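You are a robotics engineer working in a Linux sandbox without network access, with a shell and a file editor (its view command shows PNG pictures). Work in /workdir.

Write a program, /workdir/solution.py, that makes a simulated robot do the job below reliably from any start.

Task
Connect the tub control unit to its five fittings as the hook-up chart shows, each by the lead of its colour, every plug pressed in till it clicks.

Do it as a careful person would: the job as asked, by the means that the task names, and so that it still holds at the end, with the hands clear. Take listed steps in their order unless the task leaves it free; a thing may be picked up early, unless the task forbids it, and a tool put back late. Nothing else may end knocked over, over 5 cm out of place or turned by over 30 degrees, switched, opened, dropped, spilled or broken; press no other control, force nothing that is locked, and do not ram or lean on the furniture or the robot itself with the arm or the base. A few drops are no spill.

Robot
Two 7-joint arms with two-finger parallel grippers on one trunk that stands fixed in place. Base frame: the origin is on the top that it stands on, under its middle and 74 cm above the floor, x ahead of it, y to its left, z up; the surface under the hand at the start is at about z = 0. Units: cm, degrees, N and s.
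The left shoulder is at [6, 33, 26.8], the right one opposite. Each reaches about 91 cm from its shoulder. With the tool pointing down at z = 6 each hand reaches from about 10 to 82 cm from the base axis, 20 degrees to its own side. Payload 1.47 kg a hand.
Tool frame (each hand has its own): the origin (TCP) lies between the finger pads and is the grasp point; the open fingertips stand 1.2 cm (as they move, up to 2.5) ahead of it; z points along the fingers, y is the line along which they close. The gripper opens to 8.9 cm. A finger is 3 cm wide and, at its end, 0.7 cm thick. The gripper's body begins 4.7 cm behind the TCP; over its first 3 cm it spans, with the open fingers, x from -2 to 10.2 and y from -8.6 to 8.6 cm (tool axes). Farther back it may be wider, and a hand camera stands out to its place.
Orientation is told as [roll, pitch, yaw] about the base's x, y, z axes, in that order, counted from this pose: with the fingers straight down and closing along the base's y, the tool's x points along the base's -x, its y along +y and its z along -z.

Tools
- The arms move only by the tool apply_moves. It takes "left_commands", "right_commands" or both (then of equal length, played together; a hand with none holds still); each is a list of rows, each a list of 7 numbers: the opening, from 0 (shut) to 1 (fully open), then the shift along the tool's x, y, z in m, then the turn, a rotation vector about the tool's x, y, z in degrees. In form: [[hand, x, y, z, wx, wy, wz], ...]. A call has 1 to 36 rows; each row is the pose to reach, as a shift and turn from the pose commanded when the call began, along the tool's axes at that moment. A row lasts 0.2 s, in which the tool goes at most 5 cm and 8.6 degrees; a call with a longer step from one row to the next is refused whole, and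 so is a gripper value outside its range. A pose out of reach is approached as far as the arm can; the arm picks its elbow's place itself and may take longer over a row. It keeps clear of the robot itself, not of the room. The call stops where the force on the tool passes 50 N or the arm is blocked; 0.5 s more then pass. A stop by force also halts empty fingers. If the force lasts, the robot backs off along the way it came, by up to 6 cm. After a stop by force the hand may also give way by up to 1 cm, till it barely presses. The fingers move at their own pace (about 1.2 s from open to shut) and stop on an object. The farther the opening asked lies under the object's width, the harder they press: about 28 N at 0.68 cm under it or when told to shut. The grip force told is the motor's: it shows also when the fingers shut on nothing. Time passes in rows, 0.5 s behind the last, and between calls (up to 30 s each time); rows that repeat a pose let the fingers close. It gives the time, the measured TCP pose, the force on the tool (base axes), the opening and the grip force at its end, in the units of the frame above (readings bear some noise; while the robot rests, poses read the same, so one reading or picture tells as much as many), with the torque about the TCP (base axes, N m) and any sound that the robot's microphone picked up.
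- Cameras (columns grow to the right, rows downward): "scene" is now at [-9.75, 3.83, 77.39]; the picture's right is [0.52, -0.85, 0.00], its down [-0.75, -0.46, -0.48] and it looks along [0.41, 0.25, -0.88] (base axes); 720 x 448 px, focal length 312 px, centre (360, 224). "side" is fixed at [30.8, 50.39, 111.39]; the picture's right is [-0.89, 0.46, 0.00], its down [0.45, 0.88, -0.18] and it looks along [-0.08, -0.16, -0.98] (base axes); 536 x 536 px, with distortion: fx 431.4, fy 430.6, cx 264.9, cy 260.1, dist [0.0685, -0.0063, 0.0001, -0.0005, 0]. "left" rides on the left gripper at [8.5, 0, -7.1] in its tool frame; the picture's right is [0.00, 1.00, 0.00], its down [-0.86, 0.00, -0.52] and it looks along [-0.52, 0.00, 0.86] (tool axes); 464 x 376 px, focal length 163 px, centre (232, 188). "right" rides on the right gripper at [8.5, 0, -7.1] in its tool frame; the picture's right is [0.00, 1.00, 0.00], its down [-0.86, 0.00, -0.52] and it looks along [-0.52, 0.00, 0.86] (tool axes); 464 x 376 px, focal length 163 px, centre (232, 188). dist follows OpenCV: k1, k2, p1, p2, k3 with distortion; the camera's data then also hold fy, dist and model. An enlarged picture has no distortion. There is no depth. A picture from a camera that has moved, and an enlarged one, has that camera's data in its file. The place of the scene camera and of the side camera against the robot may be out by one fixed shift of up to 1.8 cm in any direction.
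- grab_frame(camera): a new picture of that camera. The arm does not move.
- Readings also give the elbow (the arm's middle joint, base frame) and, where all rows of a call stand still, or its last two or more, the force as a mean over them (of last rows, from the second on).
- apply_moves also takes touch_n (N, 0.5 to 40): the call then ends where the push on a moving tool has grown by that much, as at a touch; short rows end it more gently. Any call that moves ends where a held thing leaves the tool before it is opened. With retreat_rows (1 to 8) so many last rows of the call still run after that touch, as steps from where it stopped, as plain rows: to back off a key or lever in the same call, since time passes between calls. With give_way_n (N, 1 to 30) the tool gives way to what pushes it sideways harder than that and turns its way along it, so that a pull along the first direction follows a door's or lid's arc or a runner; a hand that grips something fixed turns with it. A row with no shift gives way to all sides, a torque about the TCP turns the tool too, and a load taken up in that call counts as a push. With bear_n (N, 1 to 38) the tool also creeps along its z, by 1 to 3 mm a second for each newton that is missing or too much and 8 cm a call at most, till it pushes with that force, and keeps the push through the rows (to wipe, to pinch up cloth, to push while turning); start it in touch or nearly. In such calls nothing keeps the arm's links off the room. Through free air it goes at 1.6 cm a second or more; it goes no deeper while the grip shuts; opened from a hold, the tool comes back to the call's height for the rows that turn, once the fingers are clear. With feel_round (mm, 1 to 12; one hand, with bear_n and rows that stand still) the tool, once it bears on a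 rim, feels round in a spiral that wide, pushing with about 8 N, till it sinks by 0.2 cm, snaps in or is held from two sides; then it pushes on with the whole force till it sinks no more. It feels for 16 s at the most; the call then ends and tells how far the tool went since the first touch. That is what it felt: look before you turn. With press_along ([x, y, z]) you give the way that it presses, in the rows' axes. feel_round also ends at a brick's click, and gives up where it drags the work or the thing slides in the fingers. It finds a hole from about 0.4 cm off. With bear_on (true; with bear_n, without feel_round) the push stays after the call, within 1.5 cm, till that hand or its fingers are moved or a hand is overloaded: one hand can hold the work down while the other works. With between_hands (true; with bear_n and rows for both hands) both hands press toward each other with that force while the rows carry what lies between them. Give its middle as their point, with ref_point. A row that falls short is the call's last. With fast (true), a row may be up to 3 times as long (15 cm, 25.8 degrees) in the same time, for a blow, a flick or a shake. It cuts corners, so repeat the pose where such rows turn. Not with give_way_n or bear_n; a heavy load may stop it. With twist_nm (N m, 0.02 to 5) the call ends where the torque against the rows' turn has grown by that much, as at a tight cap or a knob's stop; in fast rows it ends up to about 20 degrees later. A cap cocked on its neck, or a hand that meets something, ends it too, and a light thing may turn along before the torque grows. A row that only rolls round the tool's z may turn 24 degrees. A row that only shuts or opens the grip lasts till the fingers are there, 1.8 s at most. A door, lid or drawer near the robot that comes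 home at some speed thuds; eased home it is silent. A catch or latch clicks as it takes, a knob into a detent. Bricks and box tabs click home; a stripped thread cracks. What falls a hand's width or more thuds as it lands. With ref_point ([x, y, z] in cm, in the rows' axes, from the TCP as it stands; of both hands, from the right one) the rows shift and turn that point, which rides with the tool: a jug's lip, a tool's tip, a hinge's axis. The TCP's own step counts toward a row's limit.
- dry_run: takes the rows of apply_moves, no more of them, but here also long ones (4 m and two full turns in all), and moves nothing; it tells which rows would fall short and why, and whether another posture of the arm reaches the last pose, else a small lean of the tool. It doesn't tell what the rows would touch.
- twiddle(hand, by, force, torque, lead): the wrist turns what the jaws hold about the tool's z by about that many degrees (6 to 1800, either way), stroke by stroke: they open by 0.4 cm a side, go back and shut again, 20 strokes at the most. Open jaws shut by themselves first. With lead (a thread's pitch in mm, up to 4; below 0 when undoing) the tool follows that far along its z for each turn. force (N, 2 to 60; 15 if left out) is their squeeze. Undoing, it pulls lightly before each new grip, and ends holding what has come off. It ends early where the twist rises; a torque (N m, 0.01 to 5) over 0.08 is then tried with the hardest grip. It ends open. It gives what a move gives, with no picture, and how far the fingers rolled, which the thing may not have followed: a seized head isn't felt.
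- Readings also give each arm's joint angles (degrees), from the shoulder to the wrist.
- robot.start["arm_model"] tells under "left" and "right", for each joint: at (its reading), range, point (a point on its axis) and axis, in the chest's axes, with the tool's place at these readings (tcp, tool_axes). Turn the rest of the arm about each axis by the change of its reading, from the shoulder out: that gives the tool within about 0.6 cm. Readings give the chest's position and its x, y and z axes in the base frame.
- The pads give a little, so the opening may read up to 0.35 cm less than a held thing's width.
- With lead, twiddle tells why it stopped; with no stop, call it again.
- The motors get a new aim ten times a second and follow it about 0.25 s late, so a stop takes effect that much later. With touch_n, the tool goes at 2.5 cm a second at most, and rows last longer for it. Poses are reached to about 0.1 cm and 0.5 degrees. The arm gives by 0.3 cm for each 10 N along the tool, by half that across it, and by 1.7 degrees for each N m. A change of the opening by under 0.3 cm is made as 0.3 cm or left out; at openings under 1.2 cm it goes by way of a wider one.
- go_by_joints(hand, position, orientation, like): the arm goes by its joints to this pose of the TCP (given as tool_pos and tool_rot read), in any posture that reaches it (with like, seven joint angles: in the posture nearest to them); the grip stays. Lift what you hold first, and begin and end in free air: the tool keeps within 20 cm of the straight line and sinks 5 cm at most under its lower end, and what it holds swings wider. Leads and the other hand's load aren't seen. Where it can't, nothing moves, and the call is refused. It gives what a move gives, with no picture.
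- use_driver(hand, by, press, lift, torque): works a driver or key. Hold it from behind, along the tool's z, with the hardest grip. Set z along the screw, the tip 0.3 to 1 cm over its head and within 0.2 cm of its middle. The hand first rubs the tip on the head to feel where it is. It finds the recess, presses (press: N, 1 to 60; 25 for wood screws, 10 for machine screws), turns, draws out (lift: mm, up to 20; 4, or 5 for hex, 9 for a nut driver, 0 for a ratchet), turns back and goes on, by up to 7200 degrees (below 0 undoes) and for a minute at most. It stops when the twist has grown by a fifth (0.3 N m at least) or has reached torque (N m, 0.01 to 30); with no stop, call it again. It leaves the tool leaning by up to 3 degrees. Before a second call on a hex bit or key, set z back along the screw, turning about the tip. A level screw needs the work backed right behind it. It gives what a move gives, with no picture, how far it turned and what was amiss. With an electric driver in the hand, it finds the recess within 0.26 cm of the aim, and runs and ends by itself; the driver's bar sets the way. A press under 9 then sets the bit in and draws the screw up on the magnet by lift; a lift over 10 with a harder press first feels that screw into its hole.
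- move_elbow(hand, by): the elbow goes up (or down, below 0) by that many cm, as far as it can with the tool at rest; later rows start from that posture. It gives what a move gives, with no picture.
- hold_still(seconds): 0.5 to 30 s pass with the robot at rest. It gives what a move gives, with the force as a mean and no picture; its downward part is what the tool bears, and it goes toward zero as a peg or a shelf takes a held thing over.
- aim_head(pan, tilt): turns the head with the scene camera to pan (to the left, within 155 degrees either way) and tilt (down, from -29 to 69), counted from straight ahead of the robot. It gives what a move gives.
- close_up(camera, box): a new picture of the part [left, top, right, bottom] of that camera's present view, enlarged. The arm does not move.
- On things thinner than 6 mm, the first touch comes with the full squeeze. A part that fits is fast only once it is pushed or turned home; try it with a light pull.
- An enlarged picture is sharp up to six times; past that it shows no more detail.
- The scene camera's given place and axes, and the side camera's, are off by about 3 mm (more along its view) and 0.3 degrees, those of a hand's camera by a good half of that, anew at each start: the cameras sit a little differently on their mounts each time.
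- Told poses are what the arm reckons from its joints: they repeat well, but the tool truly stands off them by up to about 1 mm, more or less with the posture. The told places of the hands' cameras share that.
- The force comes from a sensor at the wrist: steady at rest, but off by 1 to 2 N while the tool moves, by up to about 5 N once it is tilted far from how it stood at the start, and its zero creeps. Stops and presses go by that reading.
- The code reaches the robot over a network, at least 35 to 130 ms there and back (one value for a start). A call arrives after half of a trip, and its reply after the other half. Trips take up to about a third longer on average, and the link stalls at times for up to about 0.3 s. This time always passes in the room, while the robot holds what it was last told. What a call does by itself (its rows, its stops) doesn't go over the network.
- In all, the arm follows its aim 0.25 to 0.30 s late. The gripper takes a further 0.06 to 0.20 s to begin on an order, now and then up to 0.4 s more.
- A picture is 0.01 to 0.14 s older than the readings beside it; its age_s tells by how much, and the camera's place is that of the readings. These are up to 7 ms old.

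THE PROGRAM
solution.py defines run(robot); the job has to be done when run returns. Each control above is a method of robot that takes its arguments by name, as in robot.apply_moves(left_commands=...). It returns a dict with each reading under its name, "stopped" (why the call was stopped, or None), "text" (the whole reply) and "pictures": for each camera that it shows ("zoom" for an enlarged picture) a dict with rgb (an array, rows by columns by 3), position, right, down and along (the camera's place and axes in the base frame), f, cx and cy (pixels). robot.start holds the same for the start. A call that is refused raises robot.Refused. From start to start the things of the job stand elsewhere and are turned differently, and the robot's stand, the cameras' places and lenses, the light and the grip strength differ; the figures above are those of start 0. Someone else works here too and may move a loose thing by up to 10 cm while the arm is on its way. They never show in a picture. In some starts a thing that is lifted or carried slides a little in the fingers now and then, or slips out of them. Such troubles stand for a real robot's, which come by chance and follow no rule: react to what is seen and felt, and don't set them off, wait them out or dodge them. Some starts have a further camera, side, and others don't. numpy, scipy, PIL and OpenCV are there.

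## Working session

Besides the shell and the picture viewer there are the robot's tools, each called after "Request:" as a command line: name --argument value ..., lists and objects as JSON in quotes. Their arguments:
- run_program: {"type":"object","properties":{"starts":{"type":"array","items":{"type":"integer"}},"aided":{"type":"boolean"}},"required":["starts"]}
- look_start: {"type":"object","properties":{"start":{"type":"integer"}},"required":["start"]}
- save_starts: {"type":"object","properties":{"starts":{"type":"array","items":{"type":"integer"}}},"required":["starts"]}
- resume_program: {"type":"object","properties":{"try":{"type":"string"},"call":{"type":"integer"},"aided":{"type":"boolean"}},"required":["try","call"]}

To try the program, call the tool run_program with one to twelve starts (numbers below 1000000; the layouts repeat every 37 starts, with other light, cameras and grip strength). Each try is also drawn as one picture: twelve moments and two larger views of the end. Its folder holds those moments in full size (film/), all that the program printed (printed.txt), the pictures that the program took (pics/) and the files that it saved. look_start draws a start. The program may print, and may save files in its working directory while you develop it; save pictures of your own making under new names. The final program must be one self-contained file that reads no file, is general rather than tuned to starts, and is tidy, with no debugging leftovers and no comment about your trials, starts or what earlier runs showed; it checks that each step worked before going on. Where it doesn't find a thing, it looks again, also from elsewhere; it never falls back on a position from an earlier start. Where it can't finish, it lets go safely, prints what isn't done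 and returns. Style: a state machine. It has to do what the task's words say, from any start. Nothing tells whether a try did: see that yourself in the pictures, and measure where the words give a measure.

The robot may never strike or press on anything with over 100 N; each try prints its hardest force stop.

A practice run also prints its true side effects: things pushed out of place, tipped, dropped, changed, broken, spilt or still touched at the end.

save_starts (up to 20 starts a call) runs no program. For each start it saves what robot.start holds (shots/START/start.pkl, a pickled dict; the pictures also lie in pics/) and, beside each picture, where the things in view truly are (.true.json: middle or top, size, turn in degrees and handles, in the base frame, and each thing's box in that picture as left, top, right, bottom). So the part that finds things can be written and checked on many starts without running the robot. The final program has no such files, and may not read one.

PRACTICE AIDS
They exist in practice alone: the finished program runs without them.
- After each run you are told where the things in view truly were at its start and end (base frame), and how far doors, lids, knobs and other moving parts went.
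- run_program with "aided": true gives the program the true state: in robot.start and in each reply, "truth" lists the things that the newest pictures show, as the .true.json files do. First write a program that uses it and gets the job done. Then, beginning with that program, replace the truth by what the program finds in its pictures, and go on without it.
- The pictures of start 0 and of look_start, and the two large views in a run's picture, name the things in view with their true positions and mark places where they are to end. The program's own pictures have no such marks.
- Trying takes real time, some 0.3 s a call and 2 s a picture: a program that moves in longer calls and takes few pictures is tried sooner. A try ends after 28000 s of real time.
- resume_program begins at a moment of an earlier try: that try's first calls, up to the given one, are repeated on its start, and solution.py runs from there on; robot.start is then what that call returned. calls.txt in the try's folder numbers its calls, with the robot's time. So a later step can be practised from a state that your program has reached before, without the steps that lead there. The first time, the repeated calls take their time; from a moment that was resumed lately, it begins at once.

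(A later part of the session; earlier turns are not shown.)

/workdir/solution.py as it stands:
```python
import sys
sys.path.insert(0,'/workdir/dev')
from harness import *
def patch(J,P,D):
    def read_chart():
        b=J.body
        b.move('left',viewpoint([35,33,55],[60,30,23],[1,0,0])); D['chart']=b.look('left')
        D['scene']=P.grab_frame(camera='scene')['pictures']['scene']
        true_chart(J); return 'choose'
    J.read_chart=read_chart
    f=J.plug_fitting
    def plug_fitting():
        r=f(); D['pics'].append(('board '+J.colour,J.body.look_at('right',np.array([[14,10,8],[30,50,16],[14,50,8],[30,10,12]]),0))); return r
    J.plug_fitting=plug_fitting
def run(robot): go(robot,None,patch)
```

Request:
run_program --starts '[1,8,14,15,17,22,24,27,33,36]' --aided true

```text
start 1: the program ran to its end; ended at 1157 s after 653 calls; force stops 0; side effects: none; picture: runs/029_start1/film.png
truly, at the start (base frame, cm): red lead middle [53.5, 56.7, 0.3]; red plug middle [52.9, 46.3, 0.7], turned -165.0 degrees; red plug middle [59.4, 48.1, 0.7], turned -165.0 degrees; blue lead middle [36.5, 68.8, 0.3]; blue plug middle [31.3, 59.6, 0.8], turned 169.0 degrees; blue plug middle [37.9, 58.3, 0.8], turned 169.0 degrees; yellow lead middle [21.9, 69.4, 0.3]; yellow plug middle [15.4, 61.2, 0.7], turned 161.0 degrees; yellow plug middle [21.8, 58.9, 0.7], turned 161.0 degrees; green lead middle [10.7, -11.1, 0.3]; green plug middle [10.8, 0.3, 0.8], turned -18.0 degrees; green plug middle [17.3, -1.8, 0.8], turned -18.0 degrees; orange lead middle [29.1, -7.7, 0.3]; orange plug middle [32.3, 3.3, 0.8], turned -34.0 degrees; orange plug middle [38.0, -0.5, 0.8], turned -34.0 degrees; hook-up chart middle [56.9, 17.0, 13.4], turned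 -101.0 degrees
truly, at the end (base frame, cm): red lead middle [19.0, 42.3, 14.7]; red plug middle [29.6, 46.7, 11.5], turned -136.0 degrees; red plug middle [19.9, 34.4, 6.9], turned -40.0 degrees; blue lead middle [24.8, 42.1, 15.2]; blue plug middle [20.0, 38.8, 6.7], turned 0.0 degrees; blue plug middle [29.8, 37.8, 11.2], turned 180.0 degrees; yellow lead middle [22.5, 31.4, 12.6]; yellow plug middle [19.9, 25.6, 6.9], turned -15.0 degrees; yellow plug middle [29.7, 28.8, 11.4], turned -125.0 degrees; green lead middle [22.7, 24.1, 9.4]; green plug middle [20.3, 30.0, 6.0], turned -3.0 degrees; green plug middle [30.1, 21.0, 10.6], turned 87.0 degrees; orange lead middle [22.1, 16.3, 10.7]; orange plug middle [20.3, 21.2, 5.9], turned -51.0 degrees; orange plug middle [30.1, 13.3, 10.6], turned 5.0 degrees; hook-up chart middle [57.2, 17.9, 13.4], turned -100.0 degrees
Setback in "plug_fitting": a pose was out of reach
Setback in "plug_fitting": a pose was out of reach
Setback in "plug_fitting": a pose was out of reach
Setback in "plug_port": the plug did not click
Setback in "take": the plug hangs awkwardly
Setback in "take": the plug hangs awkwardly
Setback in "plug_fitting": a pose was out of reach
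Setback in "plug_fitting": a pose was out of reach
All five leads are plugged in.
seats 1 -0.04, KEYPAD -0.10, 2 0.03, DRAIN 0.10, 3 0.05, LEVEL 0.08, 4 0.03, LIGHT -0.03, 5 -0.04, HEAT 0.08
END n 653 t 1156.7 seated [2, 'DRAIN', 1, 'KEYPAD', 5, 'HEAT', 3, 'LEVEL', 4, 'LIGHT']

start 8: the program ran to its end; ended at 1008 s after 554 calls; force stops 0; side effects: none; picture: runs/029_start8/film.png
truly, at the start (base frame, cm): red lead middle [51.8, 72.1, 0.3]; red plug middle [43.5, 65.8, 0.7], turned 146.0 degrees; red plug middle [49.1, 62.0, 0.7], turned 146.0 degrees; blue lead middle [34.4, 68.1, 0.3]; blue plug middle [30.0, 58.4, 0.8], turned 174.0 degrees; blue plug middle [36.7, 57.7, 0.8], turned 174.0 degrees; yellow lead middle [11.8, 63.0, 0.3]; yellow plug middle [14.5, 52.8, 0.7], turned -146.0 degrees; yellow plug middle [20.1, 56.6, 0.7], turned -146.0 degrees; green lead middle [11.8, -8.7, 0.3]; green plug middle [15.4, 2.2, 0.8], turned -36.0 degrees; green plug middle [21.0, -1.8, 0.8], turned -36.0 degrees; orange lead middle [42.2, 5.3, 0.3]; orange plug middle [45.7, 16.1, 0.8], turned -35.0 degrees; orange plug middle [51.3, 12.2, 0.8], turned -35.0 degrees; hook-up chart middle [65.7, 16.7, 13.4], turned -92.0 degrees
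truly, at the end (base frame, cm): red lead middle [24.8, 41.9, 11.0]; red plug middle [19.9, 34.4, 6.9], turned -43.0 degrees; red plug middle [29.6, 46.7, 11.4], turned -169.0 degrees; blue lead middle [19.6, 35.5, 14.9]; blue plug middle [29.7, 37.8, 11.2], turned -180.0 degrees; blue plug middle [20.0, 38.8, 6.7], turned 0.0 degrees; yellow lead middle [19.6, 25.9, 16.7]; yellow plug middle [29.7, 28.8, 11.4], turned -93.0 degrees; yellow plug middle [19.9, 25.6, 6.9], turned -14.0 degrees; green lead middle [19.1, 22.4, 12.9]; green plug middle [30.1, 21.0, 10.5], turned 87.0 degrees; green plug middle [20.3, 30.0, 6.0], turned 4.0 degrees; orange lead middle [21.0, 15.9, 10.6]; orange plug middle [20.3, 21.2, 5.9], turned -43.0 degrees; orange plug middle [30.1, 13.3, 10.5], turned 47.0 degrees
Setback in "plug_fitting": a pose was out of reach
Setback in "plug_fitting": a pose was out of reach
Setback in "plug_fitting": a pose was out of reach
Setback in "plug_fitting": a pose was out of reach
Setback in "plug_fitting": a pose was out of reach
All five leads are plugged in.
seats 1 -0.04, KEYPAD -0.06, 2 0.03, DRAIN 0.01, 3 0.05, LEVEL -0.01, 4 0.03, LIGHT -0.03, 5 -0.04, HEAT -0.01
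END n 554 t 1008.0 seated [2, 'DRAIN', 1, 'KEYPAD', 5, 'HEAT', 3, 'LEVEL', 4, 'LIGHT']

start 14: the program ran to its end; ended at 1071 s after 573 calls; force stops 0; side effects: none; picture: runs/029_start14/film.png
truly, at the start (base frame, cm): red lead middle [45.4, 69.6, 0.3]; red plug middle [44.3, 59.2, 0.7], turned -167.0 degrees; red plug middle [50.9, 60.7, 0.7], turned -167.0 degrees; blue lead middle [31.8, 66.5, 0.4]; blue plug middle [30.9, 56.3, 0.8], turned -166.0 degrees; blue plug middle [37.3, 57.3, 0.8], turned -164.0 degrees; yellow lead middle [24.8, 66.3, 0.4]; yellow plug middle [17.0, 59.4, 0.7], turned 149.0 degrees; yellow plug middle [22.9, 55.9, 0.7], turned 153.0 degrees; green lead middle [15.4, -9.2, 0.3]; green plug middle [19.4, 1.6, 0.8], turned -38.0 degrees; green plug middle [24.8, -2.6, 0.8], turned -38.0 degrees; orange lead middle [41.9, -10.4, 0.3]; orange plug middle [36.4, -0.4, 0.8], turned 12.0 degrees; orange plug middle [43.1, 1.0, 0.8], turned 12.0 degrees; hook-up chart middle [59.7, 29.1, 13.4], turned -71.0 degrees
truly, at the end (base frame, cm): red lead middle [24.7, 41.7, 11.1]; red plug middle [19.8, 34.4, 7.0], turned -48.0 degrees; red plug middle [29.6, 46.7, 11.5], turned -166.0 degrees; blue lead middle [19.6, 34.8, 14.4]; blue plug middle [29.7, 37.8, 11.2], turned -179.0 degrees; blue plug middle [20.0, 38.8, 6.7], turned -1.0 degrees; yellow lead middle [19.7, 28.9, 16.7]; yellow plug middle [19.9, 25.6, 6.8], turned 130.0 degrees; yellow plug middle [29.7, 28.7, 11.4], turned 116.0 degrees; green lead middle [20.2, 23.0, 12.5]; green plug middle [20.3, 30.0, 5.9], turned -22.0 degrees; green plug middle [30.1, 21.0, 10.6], turned 86.0 degrees; orange lead middle [22.3, 17.2, 9.4]; orange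 plug middle [30.1, 13.3, 10.6], turned -140.0 degrees; orange plug middle [20.3, 21.2, 6.0], turned 163.0 degrees
Setback in "plug_fitting": a pose was out of reach
Setback in "plug_fitting": a pose was out of reach
Setback in "plug_fitting": a pose was out of reach
Setback in "plug_fitting": a pose was out of reach
Setback in "take": the plug does not sit right in the fingers
Setback in "plug_fitting": a pose was out of reach
All five leads are plugged in.
seats 1 -0.04, KEYPAD -0.06, 2 0.17, DRAIN 0.10, 3 -0.04, LEVEL 0.08, 4 -0.06, LIGHT -0.03, 5 0.05, HEAT 0.08
END n 573 t 1071.0 seated [2, 'DRAIN', 1, 'KEYPAD', 5, 'HEAT', 3, 'LEVEL', 4, 'LIGHT']

start 15: the program ran to its end; ended at 1058 s after 546 calls; force stops 0; side effects: none; picture: runs/029_start15/film.png
truly, at the start (base frame, cm): red lead middle [47.5, 70.4, 0.3]; red plug middle [43.4, 60.7, 0.7], turned 176.0 degrees; red plug middle [50.2, 60.3, 0.7], turned 176.0 degrees; blue lead middle [35.0, 65.4, 0.3]; blue plug middle [30.5, 55.8, 0.8], turned 174.0 degrees; blue plug middle [37.2, 55.0, 0.8], turned 174.0 degrees; yellow lead middle [21.3, 68.4, 0.3]; yellow plug middle [17.1, 58.8, 0.7], turned 175.0 degrees; yellow plug middle [23.9, 58.2, 0.7], turned 175.0 degrees; green lead middle [11.8, -1.9, 0.3]; green plug middle [9.8, 9.4, 0.8], turned -7.0 degrees; green plug middle [16.6, 8.5, 0.8], turned -7.0 degrees; orange lead middle [47.2, -7.8, 0.3]; orange plug middle [39.6, 0.7, 0.8], turned 24.0 degrees; orange plug middle [45.8, 3.5, 0.8], turned 24.0 degrees; hook-up chart middle [57.4, 32.0, 13.4], turned -107.0 degrees
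truly, at the end (base frame, cm): red lead middle [24.8, 41.9, 11.0]; red plug middle [19.9, 34.4, 6.9], turned -46.0 degrees; red plug middle [29.7, 46.7, 11.4], turned -168.0 degrees; blue lead middle [24.8, 42.1, 14.5]; blue plug middle [20.0, 38.8, 6.7], turned 0.0 degrees; blue plug middle [29.7, 37.8, 11.3], turned -180.0 degrees; yellow lead middle [22.4, 31.1, 12.8]; yellow plug middle [20.0, 25.6, 6.9], turned -22.0 degrees; yellow plug middle [29.7, 28.8, 11.5], turned -119.0 degrees; green lead middle [19.0, 22.3, 13.1]; green plug middle [30.1, 21.0, 10.6], turned 95.0 degrees; green plug middle [20.3, 30.0, 6.0], turned -2.0 degrees; orange lead middle [18.8, 15.6, 12.7]; orange plug middle [20.3, 21.2, 5.9], turned 136.0 degrees; orange plug middle [30.1, 13.3, 10.5], turned -177.0 degrees
Setback in "plug_fitting": a pose was out of reach
Setback in "plug_fitting": a pose was out of reach
Setback in "plug_fitting": a pose was out of reach
Setback in "plug_fitting": a pose was out of reach
Setback in "plug_fitting": a pose was out of reach
All five leads are plugged in.
seats 1 -0.04, KEYPAD 0.03, 2 0.03, DRAIN -0.03, 3 0.05, LEVEL 0.08, 4 -0.01, LIGHT 0.06, 5 -0.04, HEAT -0.01
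END n 546 t 1058.2 seated [2, 'DRAIN', 1, 'KEYPAD', 5, 'HEAT', 3, 'LEVEL', 4, 'LIGHT']

start 17: the program ran to its end; ended at 1000 s after 557 calls; force stops 0; side effects: none; picture: runs/029_start17/film.png
truly, at the start (base frame, cm): red lead middle [38.4, 69.8, 0.3]; red plug middle [33.2, 60.7, 0.7], turned 169.0 degrees; red plug middle [39.8, 59.4, 0.7], turned 169.0 degrees; blue lead middle [39.9, 55.3, 0.7]; blue plug middle [41.9, 44.7, 0.8], turned -145.0 degrees; blue plug middle [47.5, 48.6, 0.8], turned -145.0 degrees; yellow lead middle [8.4, 69.3, 0.3]; yellow plug middle [5.9, 59.1, 0.7], turned -175.0 degrees; yellow plug middle [12.7, 59.8, 0.7], turned -175.0 degrees; green lead middle [14.7, -5.3, 0.3]; green plug middle [10.7, 5.4, 0.8], turned 3.0 degrees; green plug middle [17.5, 5.8, 0.8], turned 3.0 degrees; orange lead middle [51.7, -1.6, 0.3]; orange plug middle [43.1, 5.8, 0.8], turned 32.0 degrees; orange plug middle [48.8, 9.5, 0.8], turned 32.0 degrees; hook-up chart middle [63.7, 35.8, 13.4], turned -88.0 degrees
truly, at the end (base frame, cm): red lead middle [24.9, 41.8, 11.0]; red plug middle [19.9, 34.4, 6.9], turned -46.0 degrees; red plug middle [29.7, 46.6, 11.4], turned -166.0 degrees; blue lead middle [19.2, 38.2, 16.1]; blue plug middle [29.8, 37.8, 11.3], turned 180.0 degrees; blue plug middle [20.0, 38.8, 6.7], turned 0.0 degrees; yellow lead middle [22.2, 31.2, 13.4]; yellow plug middle [19.9, 25.6, 6.8], turned -15.0 degrees; yellow plug middle [29.7, 28.8, 11.5], turned -123.0 degrees; green lead middle [20.8, 23.1, 12.7]; green plug middle [20.3, 30.0, 5.9], turned -22.0 degrees; green plug middle [30.1, 21.0, 10.6], turned 86.0 degrees; orange lead middle [21.3, 15.9, 10.4]; orange plug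 middle [20.3, 21.2, 5.9], turned -43.0 degrees; orange plug middle [30.1, 13.3, 10.6], turned 47.0 degrees
Setback in "plug_fitting": a pose was out of reach
Setback in "plug_fitting": a pose was out of reach
Setback in "plug_fitting": a pose was out of reach
Setback in "plug_fitting": a pose was out of reach
Setback in "plug_fitting": a pose was out of reach
All five leads are plugged in.
seats 1 -0.04, KEYPAD -0.01, 2 0.03, DRAIN -0.03, 3 -0.04, LEVEL 0.08, 4 -0.06, LIGHT 0.06, 5 -0.04, HEAT 0.08
END n 557 t 1000.0 seated [2, 'DRAIN', 1, 'KEYPAD', 5, 'HEAT', 3, 'LEVEL', 4, 'LIGHT']

start 22: the program ran to its end; ended at 986 s after 561 calls; force stops 0; side effects: none; picture: runs/029_start22/film.png
truly, at the start (base frame, cm): red lead middle [43.4, 71.9, 0.3]; red plug middle [44.1, 61.5, 0.7], turned -157.0 degrees; red plug middle [50.4, 64.1, 0.7], turned -157.0 degrees; blue lead middle [34.5, 68.3, 0.3]; blue plug middle [30.5, 58.4, 0.8], turned 177.0 degrees; blue plug middle [37.3, 58.1, 0.8], turned 177.0 degrees; yellow lead middle [11.1, 63.0, 0.3]; yellow plug middle [7.2, 53.2, 0.7], turned 177.0 degrees; yellow plug middle [14.0, 52.9, 0.7], turned 177.0 degrees; green lead middle [16.2, -11.8, 0.3]; green plug middle [14.7, -0.5, 0.8], turned -10.0 degrees; green plug middle [21.4, -1.6, 0.8], turned -10.0 degrees; orange lead middle [33.9, -7.9, 0.3]; orange plug middle [31.5, 3.2, 0.8], turned -5.0 degrees; orange plug middle [38.3, 2.6, 0.8], turned -5.0 degrees; hook-up chart middle [62.5, 20.0, 13.4], turned -95.0 degrees
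truly, at the end (base frame, cm): red lead middle [24.8, 41.8, 11.0]; red plug middle [19.9, 34.4, 6.8], turned -49.0 degrees; red plug middle [29.7, 46.7, 11.4], turned -164.0 degrees; blue lead middle [24.7, 42.3, 14.9]; blue plug middle [20.0, 38.8, 6.8], turned 1.0 degrees; blue plug middle [29.7, 37.8, 11.2], turned -180.0 degrees; yellow lead middle [22.3, 31.2, 13.3]; yellow plug middle [19.9, 25.6, 6.9], turned -18.0 degrees; yellow plug middle [29.7, 28.7, 11.4], turned -120.0 degrees; green lead middle [19.1, 22.3, 13.1]; green plug middle [30.1, 21.0, 10.6], turned 90.0 degrees; green plug middle [20.3, 30.0, 6.0], turned 1.0 degrees; orange lead middle [19.2, 15.0, 12.1]; orange plug middle [30.1, 13.3, 10.5], turned 19.0 degrees; orange plug middle [20.3, 21.2, 5.9], turned -19.0 degrees
Setback in "plug_fitting": a pose was out of reach
Setback in "plug_fitting": a pose was out of reach
Setback in "plug_fitting": a pose was out of reach
Setback in "plug_fitting": a pose was out of reach
Setback in "plug_fitting": a pose was out of reach
All five leads are plugged in.
seats 1 0.05, KEYPAD -0.06, 2 -0.06, DRAIN -0.03, 3 0.05, LEVEL 0.08, 4 0.03, LIGHT -0.03, 5 -0.04, HEAT -0.01
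END n 561 t 986.0 seated [2, 'DRAIN', 1, 'KEYPAD', 5, 'HEAT', 3, 'LEVEL', 4, 'LIGHT']

start 24: the program ran to its end; ended at 1011 s after 560 calls; force stops 0; side effects: none; picture: runs/029_start24/film.png
truly, at the start (base frame, cm): red lead middle [62.0, 57.1, 0.3]; red plug middle [54.0, 50.4, 0.7], turned 149.0 degrees; red plug middle [59.8, 46.9, 0.7], turned 149.0 degrees; blue lead middle [34.2, 70.8, 0.3]; blue plug middle [31.1, 60.7, 0.8], turned -178.0 degrees; blue plug middle [37.9, 60.9, 0.8], turned -178.0 degrees; yellow lead middle [17.9, 56.0, 0.3]; yellow plug middle [9.5, 49.6, 0.7], turned 147.0 degrees; yellow plug middle [15.2, 45.9, 0.7], turned 147.0 degrees; green lead middle [17.7, -7.7, 0.3]; green plug middle [18.1, 3.7, 0.8], turned -19.0 degrees; green plug middle [24.5, 1.4, 0.8], turned -19.0 degrees; orange lead middle [36.3, -8.1, 0.3]; orange plug middle [34.0, 3.0, 0.8], turned -5.0 degrees; orange plug middle [40.8, 2.4, 0.8], turned -5.0 degrees; hook-up chart middle [64.3, 20.9, 13.4], turned -84.0 degrees
truly, at the end (base frame, cm): red lead middle [24.8, 41.9, 11.0]; red plug middle [19.9, 34.4, 6.9], turned -45.0 degrees; red plug middle [29.7, 46.7, 11.4], turned -169.0 degrees; blue lead middle [19.6, 36.7, 16.3]; blue plug middle [29.8, 37.8, 11.3], turned -180.0 degrees; blue plug middle [20.0, 38.8, 6.8], turned 0.0 degrees; yellow lead middle [22.2, 31.0, 13.2]; yellow plug middle [19.8, 25.6, 7.0], turned -19.0 degrees; yellow plug middle [29.7, 28.7, 11.5], turned -123.0 degrees; green lead middle [19.1, 22.4, 12.8]; green plug middle [30.1, 21.0, 10.5], turned 84.0 degrees; green plug middle [20.3, 30.0, 6.0], turned 4.0 degrees; orange lead middle [22.0, 17.0, 11.1]; orange plug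 middle [20.3, 21.2, 5.9], turned -44.0 degrees; orange plug middle [30.1, 13.3, 10.6], turned 2.0 degrees
Setback in "plug_fitting": a pose was out of reach
Setback in "plug_fitting": a pose was out of reach
Setback in "plug_fitting": a pose was out of reach
Setback in "plug_fitting": a pose was out of reach
Setback in "plug_fitting": a pose was out of reach
All five leads are plugged in.
seats 1 0.05, KEYPAD -0.01, 2 0.03, DRAIN -0.03, 3 0.05, LEVEL -0.01, 4 0.17, LIGHT 0.06, 5 -0.04, HEAT 0.08
END n 560 t 1010.9 seated [2, 'DRAIN', 1, 'KEYPAD', 5, 'HEAT', 3, 'LEVEL', 4, 'LIGHT']

start 27: the program ran to its end; ended at 1022 s after 552 calls; force stops 0; side effects: none; picture: runs/029_start27/film.png
truly, at the start (base frame, cm): red lead middle [46.2, 60.7, 0.3]; red plug middle [44.8, 50.4, 0.7], turned -169.0 degrees; red plug middle [51.4, 51.6, 0.7], turned -169.0 degrees; blue lead middle [33.9, 65.4, 0.3]; blue plug middle [30.6, 55.4, 0.8], turned -180.0 degrees; blue plug middle [37.4, 55.4, 0.8], turned -180.0 degrees; yellow lead middle [17.7, 66.4, 0.3]; yellow plug middle [12.9, 57.1, 0.7], turned 172.0 degrees; yellow plug middle [19.6, 56.1, 0.7], turned 172.0 degrees; green lead middle [15.9, -10.2, 0.3]; green plug middle [13.5, 1.0, 0.8], turned -5.0 degrees; green plug middle [20.3, 0.3, 0.8], turned -5.0 degrees; orange lead middle [43.8, -4.0, 0.3]; orange plug middle [37.5, 5.5, 0.8], turned 16.0 degrees; orange plug middle [44.0, 7.4, 0.8], turned 17.0 degrees
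truly, at the end (base frame, cm): red lead middle [19.0, 42.7, 14.1]; red plug middle [29.7, 46.6, 11.5], turned -123.0 degrees; red plug middle [19.9, 34.4, 6.9], turned -51.0 degrees; blue lead middle [24.7, 42.0, 15.1]; blue plug middle [20.0, 38.8, 6.7], turned 1.0 degrees; blue plug middle [29.7, 37.8, 11.2], turned 180.0 degrees; yellow lead middle [19.6, 25.4, 16.6]; yellow plug middle [29.7, 28.7, 11.4], turned -96.0 degrees; yellow plug middle [19.9, 25.6, 6.9], turned -7.0 degrees; green lead middle [20.4, 23.1, 12.6]; green plug middle [20.3, 30.0, 5.9], turned -20.0 degrees; green plug middle [30.1, 21.0, 10.6], turned 87.0 degrees; orange lead middle [18.8, 15.5, 12.7]; orange plug middle [20.3, 21.2, 6.0], turned 126.0 degrees; orange plug middle [30.1, 13.3, 10.5], turned -170.0 degrees
Setback in "plug_fitting": a pose was out of reach
Setback in "plug_fitting": a pose was out of reach
Setback in "plug_fitting": a pose was out of reach
Setback in "plug_fitting": a pose was out of reach
Setback in "plug_fitting": a pose was out of reach
All five leads are plugged in.
seats 1 -0.04, KEYPAD -0.06, 2 0.03, DRAIN 0.06, 3 -0.04, LEVEL 0.08, 4 0.03, LIGHT -0.03, 5 0.05, HEAT -0.01
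END n 552 t 1022.1 seated [2, 'DRAIN', 1, 'KEYPAD', 5, 'HEAT', 3, 'LEVEL', 4, 'LIGHT']

start 33: the program ran to its end; ended at 1142 s after 638 calls; force stops 0; side effects: none; picture: runs/029_start33/film.png
truly, at the start (base frame, cm): red lead middle [42.2, 68.0, 0.4]; red plug middle [41.7, 57.5, 0.8], turned -164.0 degrees; red plug middle [48.2, 59.4, 0.7], turned -164.0 degrees; blue lead middle [42.1, 58.4, 0.3]; blue plug middle [41.4, 47.8, 0.8], turned -165.0 degrees; blue plug middle [48.0, 49.6, 0.8], turned -165.0 degrees; yellow lead middle [11.8, 65.7, 0.3]; yellow plug middle [12.1, 55.2, 0.7], turned -159.0 degrees; yellow plug middle [18.5, 57.6, 0.7], turned -159.0 degrees; green lead middle [19.3, -7.1, 0.3]; green plug middle [15.2, 3.6, 0.8], turned 3.0 degrees; green plug middle [22.0, 4.0, 0.8], turned 3.0 degrees; orange lead middle [43.7, -8.6, 0.3]; orange plug middle [38.2, 1.4, 0.8], turned 12.0 degrees; orange plug middle [44.9, 2.8, 0.8], turned 12.0 degrees; hook-up chart middle [59.0, 22.6, 13.4], turned -87.0 degrees
truly, at the end (base frame, cm): red lead middle [19.0, 43.1, 13.9]; red plug middle [29.7, 46.7, 11.4], turned -133.0 degrees; red plug middle [19.9, 34.4, 6.9], turned -46.0 degrees; blue lead middle [19.5, 36.8, 16.3]; blue plug middle [29.8, 37.7, 11.2], turned -180.0 degrees; blue plug middle [20.0, 38.8, 6.8], turned 0.0 degrees; yellow lead middle [19.5, 25.7, 16.7]; yellow plug middle [29.7, 28.8, 11.5], turned -94.0 degrees; yellow plug middle [19.9, 25.6, 6.8], turned -14.0 degrees; green lead middle [19.1, 22.4, 13.5]; green plug middle [30.1, 21.0, 10.5], turned 93.0 degrees; green plug middle [20.3, 30.0, 5.9], turned 1.0 degrees; orange lead middle [19.2, 14.6, 13.8]; orange plug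 middle [20.3, 21.2, 5.9], turned 0.0 degrees; orange plug middle [30.1, 13.3, 10.6], turned -175.0 degrees; hook-up chart middle [59.0, 22.6, 13.4], turned -87.0 degrees
Setback in "plug_fitting": a pose was out of reach
Setback in "plug_fitting": a pose was out of reach
Setback in "plug_port": the plug did not click
Setback in "take": the plug hangs awkwardly
Setback in "plug_fitting": a pose was out of reach
Setback in "plug_fitting": a pose was out of reach
Setback in "plug_fitting": a pose was out of reach
All five leads are plugged in.
seats 1 0.05, KEYPAD -0.10, 2 0.03, DRAIN -0.03, 3 -0.04, LEVEL -0.01, 4 -0.06, LIGHT 0.06, 5 -0.04, HEAT 0.08
END n 638 t 1141.6 seated [2, 'DRAIN', 1, 'KEYPAD', 5, 'HEAT', 3, 'LEVEL', 4, 'LIGHT']

start 36: the program ran to its end; ended at 1586 s after 928 calls; force stops 1, the hardest at 68 N; side effects: none; picture: runs/029_start36/film.png
truly, at the start (base frame, cm): red lead middle [40.2, 71.2, 0.3]; red plug middle [34.6, 62.2, 0.8], turned 168.0 degrees; red plug middle [41.8, 60.8, 0.7], turned 169.0 degrees; blue lead middle [32.3, 63.9, 0.3]; blue plug middle [30.4, 53.4, 0.8], turned -171.0 degrees; blue plug middle [37.2, 54.4, 0.8], turned -172.0 degrees; yellow lead middle [21.6, 70.4, 0.3]; yellow plug middle [21.5, 59.9, 0.7], turned -162.0 degrees; yellow plug middle [27.9, 62.0, 0.7], turned -162.0 degrees; green lead middle [16.9, -10.5, 0.3]; green plug middle [18.8, 0.8, 0.8], turned -27.0 degrees; green plug middle [24.8, -2.3, 0.8], turned -27.0 degrees; orange lead middle [42.6, -6.6, 0.3]; orange plug middle [35.5, 2.4, 0.8], turned 21.0 degrees; orange plug middle [41.9, 4.8, 0.8], turned 21.0 degrees; hook-up chart middle [63.3, 22.1, 13.4], turned -96.0 degrees
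truly, at the end (base frame, cm): red lead middle [24.8, 41.8, 11.1]; red plug middle [19.9, 34.4, 6.8], turned -50.0 degrees; red plug middle [29.7, 46.7, 11.5], turned -164.0 degrees; blue lead middle [22.2, 34.5, 10.8]; blue plug middle [29.7, 37.8, 11.2], turned -178.0 degrees; blue plug middle [19.9, 38.8, 6.7], turned 0.0 degrees; yellow lead middle [19.5, 24.8, 14.7]; yellow plug middle [29.7, 28.7, 11.4], turned -135.0 degrees; yellow plug middle [19.8, 25.6, 6.9], turned -144.0 degrees; green lead middle [18.9, 22.6, 13.8]; green plug middle [30.1, 21.0, 10.6], turned 89.0 degrees; green plug middle [20.3, 30.0, 6.0], turned 0.0 degrees; orange lead middle [19.0, 15.3, 14.8]; orange plug middle [20.3, 21.2, 5.9], turned 4.0 degrees; orange plug middle [30.1, 13.3, 10.6], turned -171.0 degrees
Setback in "plug_fitting": a pose was out of reach
Setback in "plug_fitting": a pose was out of reach
Setback in "plug_port": the plug did not click
Setback in "take": the plug hangs awkwardly
Setback in "plug_fitting": a pose was out of reach
Setback in "plug_fitting": a pose was out of reach
Setback in "take": the hanging plug did not come to rest
Setback in "take": the hanging plug did not come to rest
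Setback in "take": the plug does not sit right in the fingers
Setback in "take": the plug does not sit right in the fingers
Setback in "take": the hanging plug did not come to rest
Setback in "take": the hanging plug did not come to rest
Setback in "take": the hanging plug did not come to rest
Setback in "take": the plug does not sit right in the fingers
Setback in "take": the plug does not sit right in the fingers
Setback in "plug_fitting": a pose was out of reach
All five leads are plugged in.
seats 1 0.00, KEYPAD -0.06, 2 -0.06, DRAIN 0.06, 3 0.05, LEVEL 0.08, 4 0.08, LIGHT -0.03, 5 -0.04, HEAT 0.08
END n 928 t 1585.8 seated [2, 'DRAIN', 1, 'KEYPAD', 5, 'HEAT', 3, 'LEVEL', 4, 'LIGHT']
```

```bash
cd /workdir; tail -5 dev/watch.txt; sort -k3 -n dev/watch.txt | head -3; ls dev runs | head -100; wc -l dev/*.py; cat solution.py
```

```text
09:01:37 438 3546 0.00
09:02:37 438 3546 0.00
09:03:37 436 3548 0.00
09:04:37 396 3588 0.00
09:05:37 385 3598 0.16
08:31:36 1318 2665 0.15
08:30:36 1309 2674 0.10
08:29:36 1309 2675 0.28
dev:
__pycache__
ba0.py
boards.py
body.py
cal.py
chart.py
col.py
core.py
dbg.py
ed.py
exp.py
harness.py
ik.py
job.py
lay.py
layouts.pkl
lg.sh
lib.py
m.png
m1.png
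m2.png
mkset.py
mock.py
mont.py
mp.py
plugs.py
press.py
rect.py
room.py
scan.py
set028.pkl
sim2.py
simseq.py
t0.pkl
t1.py
t2.py
t3.py
t4.py
vd.py
watch.sh
watch.txt

runs:
003_start0
004_start0
005_start0
006_start0
007_start0
008_start0
009_start0
010_start0
011_start0
012_start0
013_start0
014_start0
015_start0
016_start0
017_start0
018_start0
019_start0
020_start0
021_start0
022_start0
023_start0
024_start0
024_start1
024_start2
024_start3
025_start0
026_start0
026_start1
026_start2
026_start4
026_start5
026_start6
027_start0
027_start1
027_start4
027_start6
028_start0
028_start1
028_start10
028_start12
028_start13
028_start17
028_start4
028_start7
029_start1
029_start14
029_start15
029_start17
029_start22
029_start24
029_start27
029_start33
029_start36
029_start8
    45 dev/ba0.py
    23 dev/boards.py
   130 dev/body.py
    34 dev/cal.py
    85 dev/chart.py
    28 dev/col.py
   249 dev/core.py
    25 dev/dbg.py
     7 dev/ed.py
   134 dev/exp.py
    95 dev/harness.py
    41 dev/ik.py
   650 dev/job.py
    25 dev/lay.py
    93 dev/lib.py
    20 dev/mkset.py
    90 dev/mock.py
    14 dev/mont.py
    17 dev/mp.py
   144 dev/plugs.py
    27 dev/press.py
    18 dev/rect.py
    53 dev/room.py
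    19 dev/scan.py
    22 dev/sim2.py
    41 dev/simseq.py
    14 dev/t1.py
    21 dev/t2.py
    56 dev/t3.py
    22 dev/t4.py
    14 dev/vd.py
  2256 total
import sys
sys.path.insert(0,'/workdir/dev')
from harness import *
def patch(J,P,D):
    f=J.plug_fitting
    def plug_fitting():
        r=f(); b=J.body; mid=J.board.at([0,5.4,2])
        b.move('right',viewpoint(mid+[14,-8,36],mid,[1,-0.4,0]))
        D['pics'].append(('board '+J.colour,b.look_at('right',socket_points(J.board),16))); seats(J,P)
        b.move('right',upright([36,8,37],-10)); return r
    J.plug_fitting=plug_fitting
def run(robot): go(robot,None,patch)
```

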